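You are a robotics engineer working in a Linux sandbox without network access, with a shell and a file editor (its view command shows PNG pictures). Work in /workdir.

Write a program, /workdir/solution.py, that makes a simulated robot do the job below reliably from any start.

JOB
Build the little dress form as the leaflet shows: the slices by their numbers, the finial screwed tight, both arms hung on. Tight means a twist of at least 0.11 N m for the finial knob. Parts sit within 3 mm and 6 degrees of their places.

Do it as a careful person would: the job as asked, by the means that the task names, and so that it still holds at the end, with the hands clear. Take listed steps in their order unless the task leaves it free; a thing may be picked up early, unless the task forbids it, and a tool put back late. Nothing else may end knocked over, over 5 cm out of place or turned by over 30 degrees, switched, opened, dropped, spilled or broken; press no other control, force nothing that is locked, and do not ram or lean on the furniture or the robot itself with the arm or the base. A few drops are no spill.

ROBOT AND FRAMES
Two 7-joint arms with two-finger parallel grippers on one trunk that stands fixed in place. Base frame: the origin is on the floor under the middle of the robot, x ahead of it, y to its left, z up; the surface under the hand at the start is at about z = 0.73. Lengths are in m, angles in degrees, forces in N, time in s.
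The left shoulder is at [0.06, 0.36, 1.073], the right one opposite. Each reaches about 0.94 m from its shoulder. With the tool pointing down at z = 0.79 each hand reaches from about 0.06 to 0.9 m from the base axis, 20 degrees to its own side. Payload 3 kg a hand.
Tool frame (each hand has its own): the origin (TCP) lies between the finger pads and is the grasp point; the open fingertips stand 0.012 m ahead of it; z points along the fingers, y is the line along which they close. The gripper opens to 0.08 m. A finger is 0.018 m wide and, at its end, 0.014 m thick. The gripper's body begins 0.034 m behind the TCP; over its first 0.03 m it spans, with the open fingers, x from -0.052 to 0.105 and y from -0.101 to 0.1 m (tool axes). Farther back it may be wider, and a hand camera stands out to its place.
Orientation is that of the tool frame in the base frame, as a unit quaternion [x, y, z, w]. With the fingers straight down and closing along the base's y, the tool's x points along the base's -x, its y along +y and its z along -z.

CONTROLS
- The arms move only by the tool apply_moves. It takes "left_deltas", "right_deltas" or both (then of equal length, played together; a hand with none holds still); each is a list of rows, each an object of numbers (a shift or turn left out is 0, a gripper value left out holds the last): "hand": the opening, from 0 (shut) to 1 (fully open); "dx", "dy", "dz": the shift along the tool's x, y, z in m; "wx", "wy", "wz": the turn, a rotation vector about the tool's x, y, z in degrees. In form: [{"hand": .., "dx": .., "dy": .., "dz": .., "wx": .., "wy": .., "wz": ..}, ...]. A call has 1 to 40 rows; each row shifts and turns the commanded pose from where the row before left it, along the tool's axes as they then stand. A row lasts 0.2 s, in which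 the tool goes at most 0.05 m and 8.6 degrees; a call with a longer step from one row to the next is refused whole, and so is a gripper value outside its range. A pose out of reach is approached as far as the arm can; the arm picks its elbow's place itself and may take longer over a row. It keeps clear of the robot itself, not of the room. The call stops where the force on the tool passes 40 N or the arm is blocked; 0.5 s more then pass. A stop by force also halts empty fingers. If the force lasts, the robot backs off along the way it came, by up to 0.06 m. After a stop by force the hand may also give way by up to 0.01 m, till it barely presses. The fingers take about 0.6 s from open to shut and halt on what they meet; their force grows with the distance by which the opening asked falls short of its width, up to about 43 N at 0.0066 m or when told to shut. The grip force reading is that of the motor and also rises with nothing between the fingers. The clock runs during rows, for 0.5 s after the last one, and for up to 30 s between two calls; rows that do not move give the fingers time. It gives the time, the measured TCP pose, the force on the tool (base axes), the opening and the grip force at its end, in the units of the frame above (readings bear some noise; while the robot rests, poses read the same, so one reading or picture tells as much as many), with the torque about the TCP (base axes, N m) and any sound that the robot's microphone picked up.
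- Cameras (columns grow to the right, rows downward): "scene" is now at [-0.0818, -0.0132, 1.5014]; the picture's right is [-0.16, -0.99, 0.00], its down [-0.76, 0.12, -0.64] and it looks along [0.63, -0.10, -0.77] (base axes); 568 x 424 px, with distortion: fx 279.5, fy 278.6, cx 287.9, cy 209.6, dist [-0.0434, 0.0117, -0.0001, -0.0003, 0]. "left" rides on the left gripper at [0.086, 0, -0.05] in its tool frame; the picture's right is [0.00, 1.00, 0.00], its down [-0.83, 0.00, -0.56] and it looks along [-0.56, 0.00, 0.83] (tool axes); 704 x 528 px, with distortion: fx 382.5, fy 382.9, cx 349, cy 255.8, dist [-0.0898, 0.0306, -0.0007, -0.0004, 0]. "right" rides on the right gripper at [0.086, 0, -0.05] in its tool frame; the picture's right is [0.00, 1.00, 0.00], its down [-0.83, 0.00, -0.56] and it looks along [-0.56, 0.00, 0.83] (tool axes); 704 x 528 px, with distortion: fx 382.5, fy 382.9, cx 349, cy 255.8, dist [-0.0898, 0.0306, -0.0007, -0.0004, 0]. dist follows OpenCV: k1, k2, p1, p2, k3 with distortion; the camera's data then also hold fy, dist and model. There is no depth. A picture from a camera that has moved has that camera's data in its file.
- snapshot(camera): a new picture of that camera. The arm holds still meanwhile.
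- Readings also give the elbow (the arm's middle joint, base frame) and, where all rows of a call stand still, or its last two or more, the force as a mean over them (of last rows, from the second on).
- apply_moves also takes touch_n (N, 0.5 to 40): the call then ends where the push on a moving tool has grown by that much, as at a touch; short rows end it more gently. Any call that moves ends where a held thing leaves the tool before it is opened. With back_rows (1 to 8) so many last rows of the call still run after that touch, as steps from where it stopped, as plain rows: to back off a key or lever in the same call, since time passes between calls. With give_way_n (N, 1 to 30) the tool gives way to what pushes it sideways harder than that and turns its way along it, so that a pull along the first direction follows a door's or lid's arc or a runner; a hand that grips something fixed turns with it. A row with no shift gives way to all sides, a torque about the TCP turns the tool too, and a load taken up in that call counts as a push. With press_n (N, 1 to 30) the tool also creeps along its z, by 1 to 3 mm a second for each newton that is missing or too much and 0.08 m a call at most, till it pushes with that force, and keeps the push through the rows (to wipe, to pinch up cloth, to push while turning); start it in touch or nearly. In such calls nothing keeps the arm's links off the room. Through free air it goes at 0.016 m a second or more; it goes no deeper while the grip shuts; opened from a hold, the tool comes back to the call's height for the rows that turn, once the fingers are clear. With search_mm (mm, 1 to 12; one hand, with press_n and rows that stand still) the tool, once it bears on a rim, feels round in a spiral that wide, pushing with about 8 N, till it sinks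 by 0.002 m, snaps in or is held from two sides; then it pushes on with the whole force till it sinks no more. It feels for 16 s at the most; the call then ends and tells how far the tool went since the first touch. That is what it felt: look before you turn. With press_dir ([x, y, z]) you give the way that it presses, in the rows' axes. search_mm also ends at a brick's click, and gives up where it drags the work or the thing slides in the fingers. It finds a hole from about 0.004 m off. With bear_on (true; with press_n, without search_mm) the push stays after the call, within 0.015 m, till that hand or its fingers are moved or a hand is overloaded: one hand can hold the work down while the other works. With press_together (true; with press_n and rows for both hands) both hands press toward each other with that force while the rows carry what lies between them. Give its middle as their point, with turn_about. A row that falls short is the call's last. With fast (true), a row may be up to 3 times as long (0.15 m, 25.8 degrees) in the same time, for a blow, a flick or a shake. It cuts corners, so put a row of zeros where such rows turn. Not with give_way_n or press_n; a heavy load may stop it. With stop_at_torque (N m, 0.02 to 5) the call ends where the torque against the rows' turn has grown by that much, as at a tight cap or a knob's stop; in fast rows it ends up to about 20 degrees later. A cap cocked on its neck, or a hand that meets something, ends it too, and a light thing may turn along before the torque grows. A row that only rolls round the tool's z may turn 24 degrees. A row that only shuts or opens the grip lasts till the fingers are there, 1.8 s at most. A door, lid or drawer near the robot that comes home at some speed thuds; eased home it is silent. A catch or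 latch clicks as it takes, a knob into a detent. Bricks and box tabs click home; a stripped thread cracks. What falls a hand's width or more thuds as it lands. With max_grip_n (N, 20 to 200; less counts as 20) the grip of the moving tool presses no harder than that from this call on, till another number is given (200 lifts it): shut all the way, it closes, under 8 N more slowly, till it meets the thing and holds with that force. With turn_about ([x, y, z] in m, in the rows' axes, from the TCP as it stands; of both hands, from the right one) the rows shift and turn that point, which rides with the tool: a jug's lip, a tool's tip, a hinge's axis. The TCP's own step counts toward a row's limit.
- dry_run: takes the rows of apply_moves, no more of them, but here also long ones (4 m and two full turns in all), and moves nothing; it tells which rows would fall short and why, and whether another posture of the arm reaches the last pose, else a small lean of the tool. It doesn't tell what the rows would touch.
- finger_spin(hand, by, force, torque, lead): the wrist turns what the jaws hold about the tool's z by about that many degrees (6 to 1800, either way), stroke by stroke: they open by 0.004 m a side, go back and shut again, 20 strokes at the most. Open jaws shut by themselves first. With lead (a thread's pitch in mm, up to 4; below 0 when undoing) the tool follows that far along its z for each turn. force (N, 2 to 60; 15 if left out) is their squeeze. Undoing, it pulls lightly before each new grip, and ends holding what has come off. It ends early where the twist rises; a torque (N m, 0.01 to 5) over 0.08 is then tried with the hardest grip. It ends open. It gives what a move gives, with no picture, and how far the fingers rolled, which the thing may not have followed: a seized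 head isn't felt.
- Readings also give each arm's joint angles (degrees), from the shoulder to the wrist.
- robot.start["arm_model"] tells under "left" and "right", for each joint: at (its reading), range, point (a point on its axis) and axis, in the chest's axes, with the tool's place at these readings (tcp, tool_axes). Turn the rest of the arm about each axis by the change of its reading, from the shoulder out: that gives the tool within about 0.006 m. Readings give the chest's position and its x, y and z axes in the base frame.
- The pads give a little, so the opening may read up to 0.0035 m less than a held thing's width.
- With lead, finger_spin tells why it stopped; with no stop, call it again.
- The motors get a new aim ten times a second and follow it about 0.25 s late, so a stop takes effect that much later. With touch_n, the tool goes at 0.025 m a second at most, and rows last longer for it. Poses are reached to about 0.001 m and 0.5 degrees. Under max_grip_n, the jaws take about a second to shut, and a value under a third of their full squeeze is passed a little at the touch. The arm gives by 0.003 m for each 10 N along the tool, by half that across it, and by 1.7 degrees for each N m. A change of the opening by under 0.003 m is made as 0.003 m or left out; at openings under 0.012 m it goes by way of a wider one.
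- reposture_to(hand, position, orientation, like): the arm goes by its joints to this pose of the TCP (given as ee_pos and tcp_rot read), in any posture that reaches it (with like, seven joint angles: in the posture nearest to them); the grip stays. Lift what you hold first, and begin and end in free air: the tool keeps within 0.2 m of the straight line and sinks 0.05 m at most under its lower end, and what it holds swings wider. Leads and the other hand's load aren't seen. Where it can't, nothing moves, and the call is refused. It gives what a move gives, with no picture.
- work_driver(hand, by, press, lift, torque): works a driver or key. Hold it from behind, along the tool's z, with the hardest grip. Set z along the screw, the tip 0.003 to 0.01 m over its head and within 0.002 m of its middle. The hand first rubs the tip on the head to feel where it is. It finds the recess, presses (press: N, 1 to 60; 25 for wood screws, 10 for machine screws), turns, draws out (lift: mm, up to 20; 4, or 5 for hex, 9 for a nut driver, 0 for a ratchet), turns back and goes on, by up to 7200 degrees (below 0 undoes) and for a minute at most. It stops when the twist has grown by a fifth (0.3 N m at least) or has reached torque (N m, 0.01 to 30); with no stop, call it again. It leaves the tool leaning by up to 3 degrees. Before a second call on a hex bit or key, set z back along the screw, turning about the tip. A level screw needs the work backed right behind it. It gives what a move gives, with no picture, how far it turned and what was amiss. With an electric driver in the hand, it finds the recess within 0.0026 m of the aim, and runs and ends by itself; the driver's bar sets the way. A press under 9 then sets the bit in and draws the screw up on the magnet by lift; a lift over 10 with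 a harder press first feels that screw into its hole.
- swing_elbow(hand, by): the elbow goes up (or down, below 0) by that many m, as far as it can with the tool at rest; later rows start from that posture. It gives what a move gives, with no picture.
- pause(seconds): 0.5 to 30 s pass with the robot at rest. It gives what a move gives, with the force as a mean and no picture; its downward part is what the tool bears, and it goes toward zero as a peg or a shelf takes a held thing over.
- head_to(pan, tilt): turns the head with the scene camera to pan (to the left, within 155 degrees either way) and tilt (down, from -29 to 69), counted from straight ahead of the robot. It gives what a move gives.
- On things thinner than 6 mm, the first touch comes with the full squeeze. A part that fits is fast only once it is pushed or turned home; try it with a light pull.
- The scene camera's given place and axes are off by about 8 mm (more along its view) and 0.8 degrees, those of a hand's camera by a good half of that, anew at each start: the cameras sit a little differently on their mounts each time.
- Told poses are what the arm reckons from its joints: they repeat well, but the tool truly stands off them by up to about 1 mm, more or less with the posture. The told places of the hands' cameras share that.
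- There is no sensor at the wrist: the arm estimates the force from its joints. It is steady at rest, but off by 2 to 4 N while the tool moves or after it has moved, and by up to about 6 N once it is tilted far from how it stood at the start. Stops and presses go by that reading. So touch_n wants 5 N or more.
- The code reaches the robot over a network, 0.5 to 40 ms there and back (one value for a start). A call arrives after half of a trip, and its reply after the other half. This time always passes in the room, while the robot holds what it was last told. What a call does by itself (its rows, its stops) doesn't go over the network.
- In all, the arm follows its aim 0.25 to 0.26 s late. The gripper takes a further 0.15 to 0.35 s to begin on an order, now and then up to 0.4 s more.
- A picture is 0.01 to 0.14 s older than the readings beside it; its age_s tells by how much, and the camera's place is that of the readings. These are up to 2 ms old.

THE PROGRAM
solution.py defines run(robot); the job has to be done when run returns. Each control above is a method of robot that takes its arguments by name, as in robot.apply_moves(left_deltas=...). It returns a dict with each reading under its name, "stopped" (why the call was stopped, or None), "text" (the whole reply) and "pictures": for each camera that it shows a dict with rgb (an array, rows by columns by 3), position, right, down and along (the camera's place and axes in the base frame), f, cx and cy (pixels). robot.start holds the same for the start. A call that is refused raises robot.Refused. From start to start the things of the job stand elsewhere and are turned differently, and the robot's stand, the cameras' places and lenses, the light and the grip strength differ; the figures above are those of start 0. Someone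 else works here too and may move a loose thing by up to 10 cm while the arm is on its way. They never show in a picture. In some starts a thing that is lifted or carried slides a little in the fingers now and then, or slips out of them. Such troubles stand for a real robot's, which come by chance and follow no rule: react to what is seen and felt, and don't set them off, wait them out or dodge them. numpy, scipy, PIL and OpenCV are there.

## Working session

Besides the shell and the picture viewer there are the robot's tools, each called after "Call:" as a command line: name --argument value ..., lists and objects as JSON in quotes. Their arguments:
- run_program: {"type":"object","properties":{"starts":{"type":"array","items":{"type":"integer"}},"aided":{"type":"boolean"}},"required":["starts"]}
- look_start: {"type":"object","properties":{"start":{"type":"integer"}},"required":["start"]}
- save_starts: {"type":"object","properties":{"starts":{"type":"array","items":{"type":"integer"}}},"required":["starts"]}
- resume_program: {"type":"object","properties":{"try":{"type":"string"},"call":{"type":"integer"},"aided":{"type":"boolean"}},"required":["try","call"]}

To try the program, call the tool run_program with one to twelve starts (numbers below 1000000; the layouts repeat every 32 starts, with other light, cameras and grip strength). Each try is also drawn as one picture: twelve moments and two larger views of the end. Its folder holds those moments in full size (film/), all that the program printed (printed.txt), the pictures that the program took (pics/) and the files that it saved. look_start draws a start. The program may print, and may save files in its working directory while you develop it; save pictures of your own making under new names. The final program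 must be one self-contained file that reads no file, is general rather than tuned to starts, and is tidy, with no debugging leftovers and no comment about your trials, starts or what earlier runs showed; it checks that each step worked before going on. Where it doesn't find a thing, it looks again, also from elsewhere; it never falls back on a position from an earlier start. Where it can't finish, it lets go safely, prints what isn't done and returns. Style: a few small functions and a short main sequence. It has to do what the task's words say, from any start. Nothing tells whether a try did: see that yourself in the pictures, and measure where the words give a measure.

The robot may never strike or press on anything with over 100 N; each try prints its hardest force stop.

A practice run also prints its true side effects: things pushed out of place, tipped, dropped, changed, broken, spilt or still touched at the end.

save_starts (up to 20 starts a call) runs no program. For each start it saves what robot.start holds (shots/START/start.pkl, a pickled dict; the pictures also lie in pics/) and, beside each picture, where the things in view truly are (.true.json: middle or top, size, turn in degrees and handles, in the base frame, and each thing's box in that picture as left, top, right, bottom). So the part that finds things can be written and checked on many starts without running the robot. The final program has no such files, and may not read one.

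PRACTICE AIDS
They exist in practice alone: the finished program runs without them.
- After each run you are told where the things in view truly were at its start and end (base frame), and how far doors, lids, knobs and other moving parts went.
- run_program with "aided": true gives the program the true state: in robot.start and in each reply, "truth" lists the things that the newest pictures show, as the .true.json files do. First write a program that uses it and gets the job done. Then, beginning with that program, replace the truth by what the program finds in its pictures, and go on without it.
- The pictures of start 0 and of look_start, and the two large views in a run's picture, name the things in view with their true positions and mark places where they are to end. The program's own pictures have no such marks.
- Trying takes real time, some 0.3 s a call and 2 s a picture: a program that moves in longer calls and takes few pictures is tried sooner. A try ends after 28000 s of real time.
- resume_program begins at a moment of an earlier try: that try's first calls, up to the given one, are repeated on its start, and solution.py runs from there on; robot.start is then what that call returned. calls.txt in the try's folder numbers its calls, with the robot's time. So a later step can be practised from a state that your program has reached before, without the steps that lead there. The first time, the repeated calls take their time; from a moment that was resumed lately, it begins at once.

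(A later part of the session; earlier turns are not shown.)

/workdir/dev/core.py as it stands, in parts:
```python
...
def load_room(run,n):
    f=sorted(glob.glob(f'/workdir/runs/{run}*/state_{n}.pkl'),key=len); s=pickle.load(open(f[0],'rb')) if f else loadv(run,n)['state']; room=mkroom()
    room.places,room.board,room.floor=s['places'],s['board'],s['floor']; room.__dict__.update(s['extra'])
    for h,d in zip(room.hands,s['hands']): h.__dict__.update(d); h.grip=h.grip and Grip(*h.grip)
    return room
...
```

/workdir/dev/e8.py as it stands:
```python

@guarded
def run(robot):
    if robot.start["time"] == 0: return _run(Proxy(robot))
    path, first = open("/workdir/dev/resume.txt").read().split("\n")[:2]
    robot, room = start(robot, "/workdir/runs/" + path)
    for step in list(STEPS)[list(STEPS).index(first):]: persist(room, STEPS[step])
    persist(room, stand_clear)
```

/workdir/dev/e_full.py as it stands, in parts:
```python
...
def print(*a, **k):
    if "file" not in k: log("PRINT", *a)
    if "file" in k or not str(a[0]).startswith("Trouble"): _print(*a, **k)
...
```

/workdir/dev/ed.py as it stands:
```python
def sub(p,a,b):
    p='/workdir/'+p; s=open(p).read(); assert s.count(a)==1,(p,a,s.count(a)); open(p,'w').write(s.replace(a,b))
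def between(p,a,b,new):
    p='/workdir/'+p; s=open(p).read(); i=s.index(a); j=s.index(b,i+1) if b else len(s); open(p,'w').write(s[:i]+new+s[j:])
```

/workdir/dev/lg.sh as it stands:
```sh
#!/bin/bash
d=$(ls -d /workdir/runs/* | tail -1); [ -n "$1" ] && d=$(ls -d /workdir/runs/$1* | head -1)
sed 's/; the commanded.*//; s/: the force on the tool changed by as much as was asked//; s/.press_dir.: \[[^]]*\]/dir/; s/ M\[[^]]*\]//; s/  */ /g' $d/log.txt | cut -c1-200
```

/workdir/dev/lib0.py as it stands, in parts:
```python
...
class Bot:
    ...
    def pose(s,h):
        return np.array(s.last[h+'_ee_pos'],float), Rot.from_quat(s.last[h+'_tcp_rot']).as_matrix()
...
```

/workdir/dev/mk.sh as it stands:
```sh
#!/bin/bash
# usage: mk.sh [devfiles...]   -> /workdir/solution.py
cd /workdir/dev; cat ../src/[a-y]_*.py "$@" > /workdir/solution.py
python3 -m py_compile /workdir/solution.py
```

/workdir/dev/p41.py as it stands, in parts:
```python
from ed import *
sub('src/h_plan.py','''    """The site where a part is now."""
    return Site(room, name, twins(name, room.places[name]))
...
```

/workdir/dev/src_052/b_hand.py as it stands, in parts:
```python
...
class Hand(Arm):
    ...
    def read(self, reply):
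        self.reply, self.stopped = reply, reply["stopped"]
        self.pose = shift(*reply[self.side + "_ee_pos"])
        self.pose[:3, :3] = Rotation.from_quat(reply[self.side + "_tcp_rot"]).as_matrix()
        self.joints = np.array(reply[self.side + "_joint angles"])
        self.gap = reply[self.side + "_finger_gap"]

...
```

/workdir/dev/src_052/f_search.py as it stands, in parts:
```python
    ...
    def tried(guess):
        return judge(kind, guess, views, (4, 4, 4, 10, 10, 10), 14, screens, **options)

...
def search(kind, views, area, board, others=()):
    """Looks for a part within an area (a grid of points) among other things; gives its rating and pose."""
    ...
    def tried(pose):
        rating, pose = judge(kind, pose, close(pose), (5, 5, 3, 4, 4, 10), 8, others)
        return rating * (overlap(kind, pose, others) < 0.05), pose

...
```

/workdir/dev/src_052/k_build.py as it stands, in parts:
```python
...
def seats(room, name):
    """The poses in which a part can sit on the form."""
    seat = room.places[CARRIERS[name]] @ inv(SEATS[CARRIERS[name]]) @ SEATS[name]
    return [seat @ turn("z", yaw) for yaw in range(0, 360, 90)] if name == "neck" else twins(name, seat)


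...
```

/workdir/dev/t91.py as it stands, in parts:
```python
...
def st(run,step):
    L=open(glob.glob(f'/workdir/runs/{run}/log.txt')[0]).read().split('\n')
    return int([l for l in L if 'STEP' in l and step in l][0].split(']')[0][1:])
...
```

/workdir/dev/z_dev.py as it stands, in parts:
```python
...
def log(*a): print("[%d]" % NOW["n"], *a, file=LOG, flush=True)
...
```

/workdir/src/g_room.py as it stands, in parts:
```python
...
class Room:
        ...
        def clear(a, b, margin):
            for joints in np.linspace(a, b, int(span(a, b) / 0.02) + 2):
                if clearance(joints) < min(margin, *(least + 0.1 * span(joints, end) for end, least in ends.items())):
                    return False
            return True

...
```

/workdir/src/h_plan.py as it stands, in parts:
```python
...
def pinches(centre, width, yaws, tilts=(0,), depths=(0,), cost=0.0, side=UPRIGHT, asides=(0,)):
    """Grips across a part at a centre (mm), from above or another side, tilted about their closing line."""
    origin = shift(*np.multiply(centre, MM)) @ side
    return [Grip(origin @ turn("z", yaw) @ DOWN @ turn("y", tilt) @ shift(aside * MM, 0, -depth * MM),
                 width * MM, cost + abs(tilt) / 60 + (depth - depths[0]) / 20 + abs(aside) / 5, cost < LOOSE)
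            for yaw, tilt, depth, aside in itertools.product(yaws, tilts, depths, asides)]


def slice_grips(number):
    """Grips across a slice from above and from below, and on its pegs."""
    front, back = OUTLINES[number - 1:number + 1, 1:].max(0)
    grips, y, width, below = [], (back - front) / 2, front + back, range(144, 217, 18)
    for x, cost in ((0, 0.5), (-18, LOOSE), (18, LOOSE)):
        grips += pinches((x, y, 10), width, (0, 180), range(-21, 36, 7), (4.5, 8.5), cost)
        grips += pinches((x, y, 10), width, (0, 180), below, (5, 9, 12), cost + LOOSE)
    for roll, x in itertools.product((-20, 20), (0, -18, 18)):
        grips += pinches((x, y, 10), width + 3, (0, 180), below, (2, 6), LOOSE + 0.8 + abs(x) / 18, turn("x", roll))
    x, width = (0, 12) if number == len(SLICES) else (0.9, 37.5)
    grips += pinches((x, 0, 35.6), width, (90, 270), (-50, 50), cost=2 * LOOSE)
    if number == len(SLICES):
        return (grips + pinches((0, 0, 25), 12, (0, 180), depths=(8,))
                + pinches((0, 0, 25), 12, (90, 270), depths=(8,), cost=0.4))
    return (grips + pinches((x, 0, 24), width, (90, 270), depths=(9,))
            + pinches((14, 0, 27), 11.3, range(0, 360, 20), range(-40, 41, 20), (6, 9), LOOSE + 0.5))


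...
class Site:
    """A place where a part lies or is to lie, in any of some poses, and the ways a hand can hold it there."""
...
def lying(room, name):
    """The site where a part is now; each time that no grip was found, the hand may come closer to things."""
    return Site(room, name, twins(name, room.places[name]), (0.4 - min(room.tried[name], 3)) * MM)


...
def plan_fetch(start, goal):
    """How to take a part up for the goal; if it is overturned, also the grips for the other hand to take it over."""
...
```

```bash
cd /workdir/dev; cat z_dev.py | head -150; cat sm2.sh L.sh; ls /workdir/runs | tail -30 | tr '\n' ' '; df -h /workdir | tail -1
```

```text
# ================================================================ dev wrapper
import pickle, os, time, sys, json, traceback
np.set_printoptions(suppress=True, precision=2, linewidth=220)
T0 = time.time(); LOG = open("log.txt", "w"); NOW = dict(n=0, truth={}, room=None, t=0)
def log(*a): print("[%d]" % NOW["n"], *a, file=LOG, flush=True)
def six(a, b, m=np.zeros(3)): a, b = unstretched(a, m), unstretched(b, m); return np.r_[(apply(a, m) - apply(b, m)) * 1e3, np.degrees(unscrew(a @ inv(b))[3:])].round(2)
KEY = {'neck': 'form neck', 'disc': 'neck disc', 'stand': 'dress form stand', 'first arm': 'form arm', 'second arm': 'form arm', 'leaflet': 'dress form leaflet'}
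def tdiff(name, pose):
    c = [t for t in NOW["truth"].get("last", []) if t["name"].startswith(KEY.get(name, name))]
    if not c or pose is None: return ""
    m = apply(pose, SHAPES[name].middle); t = min(c, key=lambda t: norm(m - t["centre"]))
    return "T %s yaw %.1f tilt %.1f/%s" % (((m - t["centre"]) * 1e3).round(1), wrap(heading(pose[:3, 0]) - t["yaw"]), angle(pose[:3, 2], UP), t["tilt"])
class Proxy:
    def __init__(s, r): s.r, s.start, s.Refused = r, r.start, r.Refused
    def __getattr__(s, k):
        def f(**kw):
            NOW["n"] += 1
            try: r = getattr(s.r, k)(**kw)
            except s.r.Refused as e: NOW["n"] -= 1; log("REFUSED", k, str(e)[:300]); raise
            if k == "snapshot": NOW["truth"]["last"] = r.get("truth") or []; NOW["pic"] = r["pictures"][kw["camera"]]
            NOW["t"] = r.get("time", NOW["t"])
            x = [l[:260] for l in r["text"].split("\n") if l and not l.startswith(("right_", "left_", "chest", "head", "time", "stops so", "left joints", "right joints"))]
            if x and k != "snapshot": log("  ", k, " | ".join(x))
            return r
        return f
def wrapf(name, after=None, before=None, cls=None):
    f = getattr(cls, name) if cls else globals()[name]
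    def g(*a, **k):
        if before: before(*a, **k)
        r = f(*a, **k)
        if after: after(r, *a, **k)
        return r
    setattr(cls, name, g) if cls else globals().__setitem__(name, g)
def F(h): return "F%s M%s gap %.1f/%.0f" % (np.array(h.reply[h.side + "_ft_force"]), np.array(h.reply[h.side + "_wrist_torque"]), h.gap * 1e3, h.reply[h.side + "_grip_force"])
wrapf("move", lambda r, h, *g, **k: log("  move", h.side[0], {a: b for a, b in k.items() if a not in ("step", "rest")}, "err", six(h.pose, g[-1] if g else h.aim), F(h)), cls=Hand)
wrapf("fingers", lambda r, h, gap, **k: log("  fingers %.0f" % (gap * 1e3), k, F(h)) if gap < .079 else None, cls=Hand)
wrapf("travel", lambda r, room, h, q: log("  travel", h.side[0], q.round(), "dq %.1f" % abs(h.joints - q).max(), "t %.0f" % NOW["t"]))
def state(room): return dict(n=NOW["n"], places=dict(room.places), board=room.board, floor=room.floor, extra={k: v for k, v in room.__dict__.items() if k not in ("places", "board", "floor", "hands", "robot")},
    hands=[{k: v for k, v in h.__dict__.items() if k not in ("robot", "reply")} for h in room.hands])
def save_view(v, h):
    os.makedirs("v", exist_ok=True); p = dict(NOW["pic"]); p["rgb"] = cv2.imencode(".png", p["rgb"])[1]
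    pickle.dump(dict(pic=p, pose=v.pose, cast=v.cast, side=h.side, tool=h.pose, gap=h.gap, state=plain(state(NOW["room"])), truth=NOW["truth"]["last"]), open("v/%d.pkl" % NOW["n"], "wb"))
def plain(s):
    for h in s["hands"]: h["grip"] = h["grip"] and tuple(h["grip"])
    return s
wrapf("look", lambda v, h: save_view(v, h), cls=Hand)
DEPTH = [0]
def _s(*a, **k): DEPTH[0] += 1
def _e(r, kind, *a, **k): DEPTH[0] -= 1; log("  search", kind, "%.2f" % r[0], tdiff(kind, r[1]))
wrapf("search", _e, _s)
wrapf("judge", lambda r, kind, pose, *a, **k: DEPTH[0] or log("  judge", kind, "%.2f" % r[0], six(r[1], pose, SHAPES[kind].middle), tdiff(kind, r[1])))
def gd(r): return "%s w%.0f tilt %.0f cost %.2f" % (r.hand.side, r.grip.width * 1e3, np.degrees(np.arcsin((r.pose @ r.grip.pose)[2, 0])), r.cost + r.grip.cost)
wrapf("take", None, lambda room, name, r: log("TAKE", name, gd(r)))
wrapf("put_down", None, lambda room, r: log("PUT", r.pose[:3, 3], gd(r)))
wrapf("hunt", None, lambda room, name: log("HUNT", name))
wrapf("spin", lambda r, h, **k: log("  spin", r, repr(h.stopped), F(h)), cls=Hand)
wrapf("push_on", lambda r, h, way: log("HEIGHT", ((h.pose - way[2])[:3, 3] * 1e3).round(1)))
wrapf("drop_on", lambda r, h, way: log("HEIGHT", ((h.pose - way[2])[:3, 3] * 1e3).round(1)))
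wrapf("is_seated", lambda r, room, name, *a: log("SEATED", name, r))
wrapf("see_hold", lambda r, h, *v: log("  hold", (unscrew(h.hold @ h.grip.pose) * [1e3, 1e3, 1e3, 57.3, 57.3, 57.3]).round(2)))
def mark(tag):
    log("MARK", tag, "real %.0f" % (time.time() - T0)); pickle.dump(plain(state(NOW["room"])), open("state_%d.pkl" % NOW["n"], "wb"))
def restore(room, path):
    s = pickle.load(open(path, "rb")); room.places, room.board, room.floor = s["places"], s["board"], s["floor"]; room.__dict__.update(s["extra"])
    for h, d in zip(room.hands, s["hands"]): h.__dict__.update(d); h.grip = h.grip and Grip(*h.grip)
    NOW["n"] = s.get("n", 42)
def start(robot, path=None):
    robot = Proxy(robot); room = NOW["room"] = Room(robot)
    if path: restore(room, path)
    return robot, room
_assume = Hand.assume
def _a(h, q, *a):
    q0 = h.joints
    try: _assume(h, q, *a)
    except Exception:
        log("ASSUME FAIL from", q0, "want", q.round(1), "got", h.joints, "stopped", h.stopped, six(h.pose, h.forward(q)[2])); raise
Hand.assume = _a

def guarded(f):
    def g(robot):
        try: f(robot)
        except Exception:
            log(traceback.format_exc()); print("EXC", repr(sys.exc_info()[1])[:200], "call", NOW["n"])
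    return g
wrapf("refit", lambda r, kind, pose, *a, **k: (DEPTH.__setitem__(0, DEPTH[0] - 1), log("  refit", kind, "%.2f" % r[0], "s %.3f" % np.linalg.det(r[1]), six(r[1], pose, SHAPES[kind].middle), tdiff(kind, r[1]))), _s)
wrapf("slack", lambda r, *a: log("SLACK", r and ((r[0] * 1e3).round(1), round(r[1], 1))))
wrapf("see_from_side", lambda r, room, h: log("  sidehold", (unscrew(h.hold @ h.grip.pose) * [1e3, 1e3, 1e3, 57.3, 57.3, 57.3]).round(2)))
wrapf("push", None, lambda room, name: log("PRINT PUSH", name))
wrapf("clings", lambda r, h: r and log("PRINT CLINGS"))
#!/bin/bash
for d in $(ls -d /workdir/runs/$1*); do echo "== $(basename $d) $(grep MARK $d/log.txt | tail -1)"; grep "PRINT\|PUT\|SEATED.*False\|Error\|crack\|left the\|slid\|blocked\|leant\|force passed" $d/log.txt | grep -v "tossed\|ASSUME" | sed 's/PRINT //; s/Trouble: //; s/ tilt.*//; s/\.[0-9][0-9]*\( *\)/\1/g; s/  */ /g' | cut -c1-${2:-90} | head -${3:-60} | tr '\n' ';'; echo; done
#!/bin/bash
cd /workdir/dev; ./lg.sh $1 | awk -F'[][]' -v a=$2 -v b=$3 '$2>=a && $2<=b' | grep -v "travel\|fingers 8" | cut -c1-${4:-170}
050_start107 050_start108 050_start109 050_start110 050_start111 051_start47 052_start112 052_start113 052_start114 052_start115 052_start116 052_start117 052_start118 052_start119 052_start120 052_start121 052_start122 052_start123 053_start124 053_start125 053_start126 053_start127 053_start128 053_start129 053_start130 053_start131 053_start132 053_start133 053_start144 053_start152 /dev/vda        252G   15G   68G  18% /
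```

```bash
cd /workdir/dev; cat > t102.py <<'E'
import glob,re,numpy as np,collections
for f in sorted(glob.glob('/workdir/runs/0[3-9]*/log.txt')):
    T=open(f).read(); L=T.split('\n'); run=f.split('/')[-2]; last=None
    if 'tossed' in T or 'STEP' not in T: continue
    try: C={int(l.split()[0].strip(':.')):l for l in open(f.replace('log.txt','calls.txt')) if l.strip() and l.split()[0].strip(':.').isdigit()}
    except Exception as e: C={}
    k=0; out=[]
    for i,l in enumerate(L):
        m=re.search(r'TAKE (.*?) (left|right) w(\d+) tilt (-?\d+)',l)
        if m: name=m.groups(); last=np.zeros(6)
        if 'fingers 0 {\'max' in l and ': 20}' not in l: g=int(l[1:l.index(']')]); k+=1; gl=l[l.index('gap'):]
        m=re.search(r'   hold \[(.*)\]',l)
        if m and last is not None:
            h=np.array(m.group(1).split(),float); d=h-last; last=h
            if abs(d[2])>2.5: out.append('#%d slide %s %s %.1f'%(k,name[0],name[2],d[2]))
        if 'left the tool' in l and 'ASSUME' not in l:
            n=int(l[1:l.index(']')]); out.append('#%d DROP %s w%s t%s +%d (%s)'%(k,name[0],name[2],name[3],n-g,gl))
    if out: print(run,k,' | '.join(out))
E
python3 t102.py; head -5 /workdir/runs/053_start124/calls.txt | cut -c1-200
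```

```text
030_start1 14 #3 slide belly 52 5.0 | #8 slide shoulder 12 4.9
037_start2 18 #15 slide second arm 22 -5.2 | #18 slide second arm 19 -3.1
037_start3 16 #2 DROP hem w38 t-0 +4 (gap 32.9/28)
037_start6 14 #14 slide first arm 22 -3.8
039_start11 12 #11 slide neck 30 3.6 | #12 DROP disc w29 t-0 +5 (gap 27.9/23)
039_start5 16 #7 DROP rib w38 t3 +5 (gap 33.3/19) | #11 slide neck 30 3.2 | #16 DROP second arm w22 t-12 +5 (gap 17.4/20)
043_start19 16 #10 DROP neck w30 t0 +4 (gap 26.2/26)
044_start26 20 #10 slide neck 30 3.0 | #11 slide neck 30 4.1 | #14 slide finial 22 2.7
044_start29 20 #2 DROP stand w55 t-0 +1 (gap 54.8/30) | #12 DROP shoulder w12 t0 +4 (gap 9.9/30)
045_start20 16 #11 DROP neck w30 t0 +17 (gap 26.4/27)
045_start26 15 #11 DROP finial w22 t-10 +5 (gap 21.3/20) | #12 DROP finial w22 t40 +4 (gap 21.1/20)
045_start5 14 #1 slide stand 55 2.8 | #9 DROP shoulder w12 t-0 +4 (gap 10.1/20)
046_start39 14 #3 DROP belly w52 t0 +5 (gap 44.1/27) | #10 slide neck 30 4.2
046_start45 19 #1 DROP stand w55 t0 +1 (gap 54.9/42) | #15 DROP finial w22 t40 +4 (gap 21.1/28)
048_start43 17 #5 DROP midriff w52 t-0 +5 (gap 45.4/20) | #14 DROP second arm w22 t-21 +6 (gap 17.5/21)
049_start33 13 #9 slide neck 30 4.5
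049_start34 15 #12 DROP finial w22 t50 +4 (gap 20.9/28)
052_start113 16 #3 DROP hip w38 t-0 +4 (gap 33.0/25)
052_start114 20 #10 slide shoulder 12 5.0 | #11 slide neck 30 6.1 | #11 DROP neck w30 t-0 +34 (gap 26.6/26) | #15 DROP first arm w22 t-22 +5 (gap 16.8/30) | #18 DROP second arm w22 t-11 +5 (gap 16.8/30)
052_start119 16 #9 DROP shoulder w12 t0 +4 (gap 9.7/28) | #10 DROP shoulder w12 t-0 +4 (gap 9.7/27)
052_start120 14 #14 DROP finial w27 t40 +4 (gap 29.3/31)
052_start121 20 #10 DROP shoulder w12 t-0 +1 (gap 9.9/30) | #16 DROP first arm w22 t-12 +4 (gap 16.9/26)
053_start124 11 #9 DROP bust w38 t1 +1 (gap 33.2/28) | #11 slide shoulder 12 4.9 | #11 DROP shoulder w12 t-0 +9 (gap 10.0/25)
053_start130 14 #9 DROP shoulder w12 t0 +4 (gap 9.9/29) | #14 DROP first arm w22 t-22 +5 (gap 16.7/28)
053_start131 14 #3 slide hip 57 3.4
053_start132 15 #9 slide bust 58 2.6
053_start152 17 #12 DROP neck w30 t15 +7 (gap 26.2/24)
1 1.9 s reposture_to
2 3.9 s reposture_to
3 5.0 s head_to
4 5.0 s snapshot
5 7.6 s apply_moves
```

```bash
cd /workdir/dev; cat > t103.py <<'E'
import glob,re,numpy as np,collections
C=collections.defaultdict(collections.Counter)
for f in sorted(glob.glob('/workdir/runs/04[3-9]*/log.txt')+glob.glob('/workdir/runs/05*/log.txt')):
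    T=open(f).read(); L=T.split('\n'); run=f.split('/')[-2]
    if 'STEP' not in T: continue
    w=None
    for i,l in enumerate(L):
        m=re.search(r'TAKE (.*?) (left|right) w(\d+) tilt (-?\d+)',l)
        if m: n,w,t=m.group(1),int(m.group(3)),m.group(4); take=l
        m=re.search(r'SEATED (.*) (True|False)',l)
        if m and w:
            k='arm' if 'arm' in n else n+str(w) if n=='shoulder' else n if n in('stand','neck','disc','finial') else 'pegs' if w in(38,11) else 'body'
            C[k][m.group(2)]+=1
            if m.group(2)=='False': print(run,l,take)
for k,c in C.items(): print(k,dict(c))
E
python3 t103.py
```

```text
044_start30 [511] SEATED finial False [474] TAKE finial right w22 tilt 37 cost 1.94
045_start20 [331] SEATED bust False [297] TAKE bust left w38 tilt -1 cost 0.02
046_start45 [344] SEATED rib False [310] TAKE rib left w38 tilt -0 cost 0.01
052_start116 [360] SEATED shoulder False [317] TAKE shoulder right w12 tilt -0 cost 0.19
052_start120 [437] SEATED neck False [386] TAKE neck left w30 tilt 14 cost 1.03
052_start121 [335] SEATED bust False [298] TAKE bust left w38 tilt 1 cost 0.02
053_start126 [481] SEATED finial False [439] TAKE finial right w22 tilt 40 cost 2.13
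body {'True': 63}
pegs {'True': 315, 'False': 3}
shoulder12 {'True': 53, 'False': 1}
neck {'True': 52, 'False': 1}
disc {'True': 53}
finial {'True': 101, 'False': 2}
arm {'True': 93}
```

```bash
cd /workdir/dev; cat > p42.py <<'E'
from ed import *
sub('src/h_plan.py','''        return (grips + pinches((0, 0, 25), 12, (0, 180), depths=(8,))
                + pinches((0, 0, 25), 12, (90, 270), depths=(8,), cost=0.4))
''','''        return grips + pinches((0, 0, 25), 12, range(0, 360, 90), depths=(8,), cost=1.4)
''')
E
python3 p42.py; cat > t104.py <<'E'
from core import *
from t91 import st
for d in sorted(glob.glob('/workdir/runs/05[23]_*')):
    run=os.path.basename(d); name='shoulder'
    try: room=load_room(run,st(run,'mounting the '+name))
    except IndexError: continue
    room.tried.clear()
    r=plan_fetch(lying(room,name),Site(room,name,seats(room,name)))
    print(run,r and (r[0].hand.side,round(r[0].grip.width*1e3),round(r[0].grip.cost,2),round(r[0].cost,2),(r[0].grip.pose[:3,3]*1e3).round(1),r[0].grip.pose[:3,2].round(2)))
E
python3 t104.py; cat e_full.py
```

```text
052_start112 ('right', 49, 0.5, np.float64(0.11), array([ 0. , -0.5, 14.5]), array([-0.,  0., -1.]))
052_start113 ('right', 49, 0.5, np.float64(0.09), array([ 0. , -0.5, 14.5]), array([-0.,  0., -1.]))
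052_start114 ('right', 49, 0.5, np.float64(0.06), array([ 0. , -0.5, 14.5]), array([-0.,  0., -1.]))
052_start115 ('right', 49, 0.5, np.float64(0.09), array([-0. , -0.5, 14.5]), array([ 0.,  0., -1.]))
052_start116 ('right', 49, 0.5, np.float64(0.18), array([ 0. , -0.5, 14.5]), array([-0.,  0., -1.]))
052_start117 ('right', 49, 0.5, np.float64(0.02), array([ 0. , -0.5, 14.5]), array([-0.,  0., -1.]))
052_start118 ('right', 49, 0.5, np.float64(0.02), array([ 0. , -0.5, 14.5]), array([-0.,  0., -1.]))
052_start119 ('left', 49, 0.5, np.float64(0.04), array([ 0. , -0.5, 14.5]), array([-0.,  0., -1.]))
052_start120 ('right', 49, 0.5, np.float64(0.05), array([-0. , -0.5, 14.5]), array([ 0.,  0., -1.]))
052_start121 ('left', 49, 0.5, np.float64(0.02), array([ 0. , -0.5, 14.5]), array([-0.,  0., -1.]))
052_start122 ('right', 49, 0.5, np.float64(0.21), array([-0. , -0.5, 14.5]), array([ 0.,  0., -1.]))
052_start123 ('left', 49, 0.5, np.float64(0.03), array([ 0. , -0.5, 14.5]), array([-0.,  0., -1.]))
053_start124 ('right', 49, 0.5, np.float64(0.01), array([-0. , -0.5, 14.5]), array([ 0.,  0., -1.]))
053_start125 ('right', 49, 0.5, np.float64(0.4), array([ 0. , -0.5, 14.5]), array([-0.,  0., -1.]))
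053_start126 ('right', 49, 0.5, np.float64(0.02), array([ 0. , -0.5, 14.5]), array([-0.,  0., -1.]))
053_start127 ('right', 49, 0.5, np.float64(0.08), array([ 0. , -0.5, 14.5]), array([-0.,  0., -1.]))
053_start128 ('right', 49, 0.5, np.float64(0.12), array([-0. , -0.5, 14.5]), array([ 0.,  0., -1.]))
053_start129 ('right', 49, 0.5, np.float64(1.19), array([-0. , -0.5, 14.5]), array([ 0.,  0., -1.]))
053_start130 ('right', 49, 0.5, np.float64(0.02), array([ 0. , -0.5, 14.5]), array([-0.,  0., -1.]))
053_start131 ('left', 49, 0.5, np.float64(0.05), array([ 0. , -0.5, 14.5]), array([-0.,  0., -1.]))
053_start132 ('right', 49, 0.5, np.float64(0.01), array([-0. , -0.5, 14.5]), array([ 0.,  0., -1.]))
053_start133 ('right', 49, 0.5, np.float64(0.05), array([ 0. , -0.5, 14.5]), array([-0.,  0., -1.]))
053_start144 ('right', 49, 0.5, np.float64(0.11), array([ 0. , -0.5, 14.5]), array([-0.,  0., -1.]))
053_start152 ('right', 49, 0.5, np.float64(0.06), array([-0. , -0.5, 14.5]), array([ 0.,  0., -1.]))

_init = Room.__init__
def _i(s, robot): _init(s, robot); NOW["room"] = s
Room.__init__ = _i
def _p(room, step): log("STEP", [k for k, v in STEPS.items() if v is step], "t %.0f" % NOW["t"])
wrapf("persist", lambda r, room, step: mark("done"), _p)
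_print = print
def print(*a, **k):
    if "file" not in k: log("PRINT", *a)
    if "file" in k or not str(a[0]).startswith("Trouble"): _print(*a, **k)
_run = run
@guarded
def run(robot): _run(Proxy(robot))
```

```bash
cd /workdir/dev; grep "STEP\|PRINT\|left the" /workdir/runs/053_start130/log.txt | tail -14 | cut -c1-150; ls /workdir/runs/053_start130/*.pkl | tail -20 | tr '\n' ' '; cat e12.py
```

```text
[565] ASSUME FAIL from [ 50.2  38.8 -43.3  72.1   2.8  83.7 102.5] want [ 32.7  36.  -17.6  75.9  10.   76.4   1.5] got [ 40.9  28.3 -26.9  89.8   8.1
[565] PRINT Trouble: the right arm did not get to its posture
[591] PRINT PUSH first arm
[591] PRINT Trouble: no grip is found for the first arm
[620] PRINT PUSH first arm
[620] PRINT Trouble: no grip is found for the first arm
[649] PRINT PUSH first arm
[649] PRINT Trouble: no grip is found for the first arm
[677] PRINT PUSH first arm
[677] PRINT Trouble: no grip is found for the first arm
[706] PRINT PUSH first arm
[706] PRINT Trouble: no grip is found for the first arm
[706] STEP [] t 1222
[711] PRINT Not done: mounting the first arm, mounting the second arm, straightening the form
/workdir/runs/053_start130/state_114.pkl /workdir/runs/053_start130/state_151.pkl /workdir/runs/053_start130/state_188.pkl /workdir/runs/053_start130/state_224.pkl /workdir/runs/053_start130/state_259.pkl /workdir/runs/053_start130/state_292.pkl /workdir/runs/053_start130/state_333.pkl /workdir/runs/053_start130/state_402.pkl /workdir/runs/053_start130/state_445.pkl /workdir/runs/053_start130/state_48.pkl /workdir/runs/053_start130/state_480.pkl /workdir/runs/053_start130/state_514.pkl /workdir/runs/053_start130/state_532.pkl /workdir/runs/053_start130/state_711.pkl /workdir/runs/053_start130/state_75.pkl 
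@guarded
def run(robot):
    s = pickle.load(open("/workdir/runs/046_start43/v/120.pkl", "rb"))["state"]; pickle.dump(s, open("s.pkl", "wb"))
    robot, room = start(robot, "s.pkl")
    free_hands(room)
    for step in list(STEPS)[list(STEPS).index("mounting the hip"):]: persist(room, STEPS[step])
    persist(room, stand_clear)
```

```bash
cd /workdir/dev; printf '053_start130/state_711.pkl\nmounting the first arm\n' > resume.txt; ./mk.sh z_dev.py e_full.py e8.py; tail -3 /workdir/runs/053_start130/calls.txt
```

```text
709 1232.3 s reposture_to
710 1235.2 s reposture_to
711 1237.9 s reposture_to
```

Call:
resume_program --try "053_start130" --call 711 --aided true

```text
start 130: the program ran to its end; ended at 1854 s after 312 calls; force stops 0; side effects: none; picture: runs/054_start130/film.png
truly, at the start (base frame, m): dress form stand middle [0.714, 0.043, 0.78], turned -63.0 degrees; hem slice middle [0.737, -0.112, 0.753], turned 154.0 degrees; hip slice middle [0.462, 0.389, 0.753], turned 113.0 degrees; belly slice middle [0.641, -0.241, 0.753], turned -177.0 degrees; waist slice middle [0.748, 0.244, 0.753], turned -68.0 degrees; midriff slice middle [0.561, -0.122, 0.753], turned -71.0 degrees; rib slice middle [0.731, 0.436, 0.753], turned 115.0 degrees; bust slice middle [0.63, 0.254, 0.753], turned -161.0 degrees; shoulder slice middle [0.53, -0.253, 0.754], turned -104.0 degrees; form neck middle [0.632, 0.374, 0.759], turned 173.0 degrees; neck disc middle [0.51, 0.09, 0.749], turned -90.0 degrees; form arm middle [0.725, -0.315, 0.797], turned -90.0 degrees; form arm middle [0.725, -0.215, 0.797], turned 90.0 degrees; finial knob middle [0.464, 0.046, 0.75], turned -108.0 degrees; green work board middle [0.625, 0.09, 0.782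], turned -90.0 degrees
truly, at the end (base frame, m): dress form stand middle [0.665, 0.03, 0.78], turned -63.0 degrees; hem slice middle [0.666, 0.031, 0.828], turned -62.0 degrees; hip slice middle [0.666, 0.031, 0.848], turned -64.0 degrees; belly slice middle [0.665, 0.031, 0.868], turned -65.0 degrees; waist slice middle [0.664, 0.03, 0.888], turned -65.0 degrees; midriff slice middle [0.662, 0.029, 0.908], turned -65.0 degrees; rib slice middle [0.66, 0.029, 0.927], turned -65.0 degrees; bust slice middle [0.661, 0.029, 0.947], turned -64.0 degrees; shoulder slice middle [0.663, 0.031, 0.968], turned -63.0 degrees; form neck middle [0.664, 0.031, 0.993], turned 113.0 degrees; neck disc middle [0.663, 0.031, 1.002], turned -112.0 degrees; form arm middle [0.642, 0.076, 0.936], turned 116.0 degrees; form arm middle [0.686, -0.013, 0.936], turned -64.0 degrees; finial knob middle [0.664, 0.031, 1.019], turned -150.0 degrees
```

```bash
cd /workdir/dev; ./sm2.sh 054; ./mk.sh z_dev.py e_full.py
```

```text
== 054_start130 [1021] MARK done real 3427
[749] PUT [ 0 -0 0] right w27;[819] the left arm has no free way;[821] PUT [ 0 -0 0] right w22;[920] reposture_to heard: thud | stopped (right hand): the held thing left the tool; the c;[920] the right arm did not get to its posture;[960] PUT [ 0 -0 0] right w20;
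```

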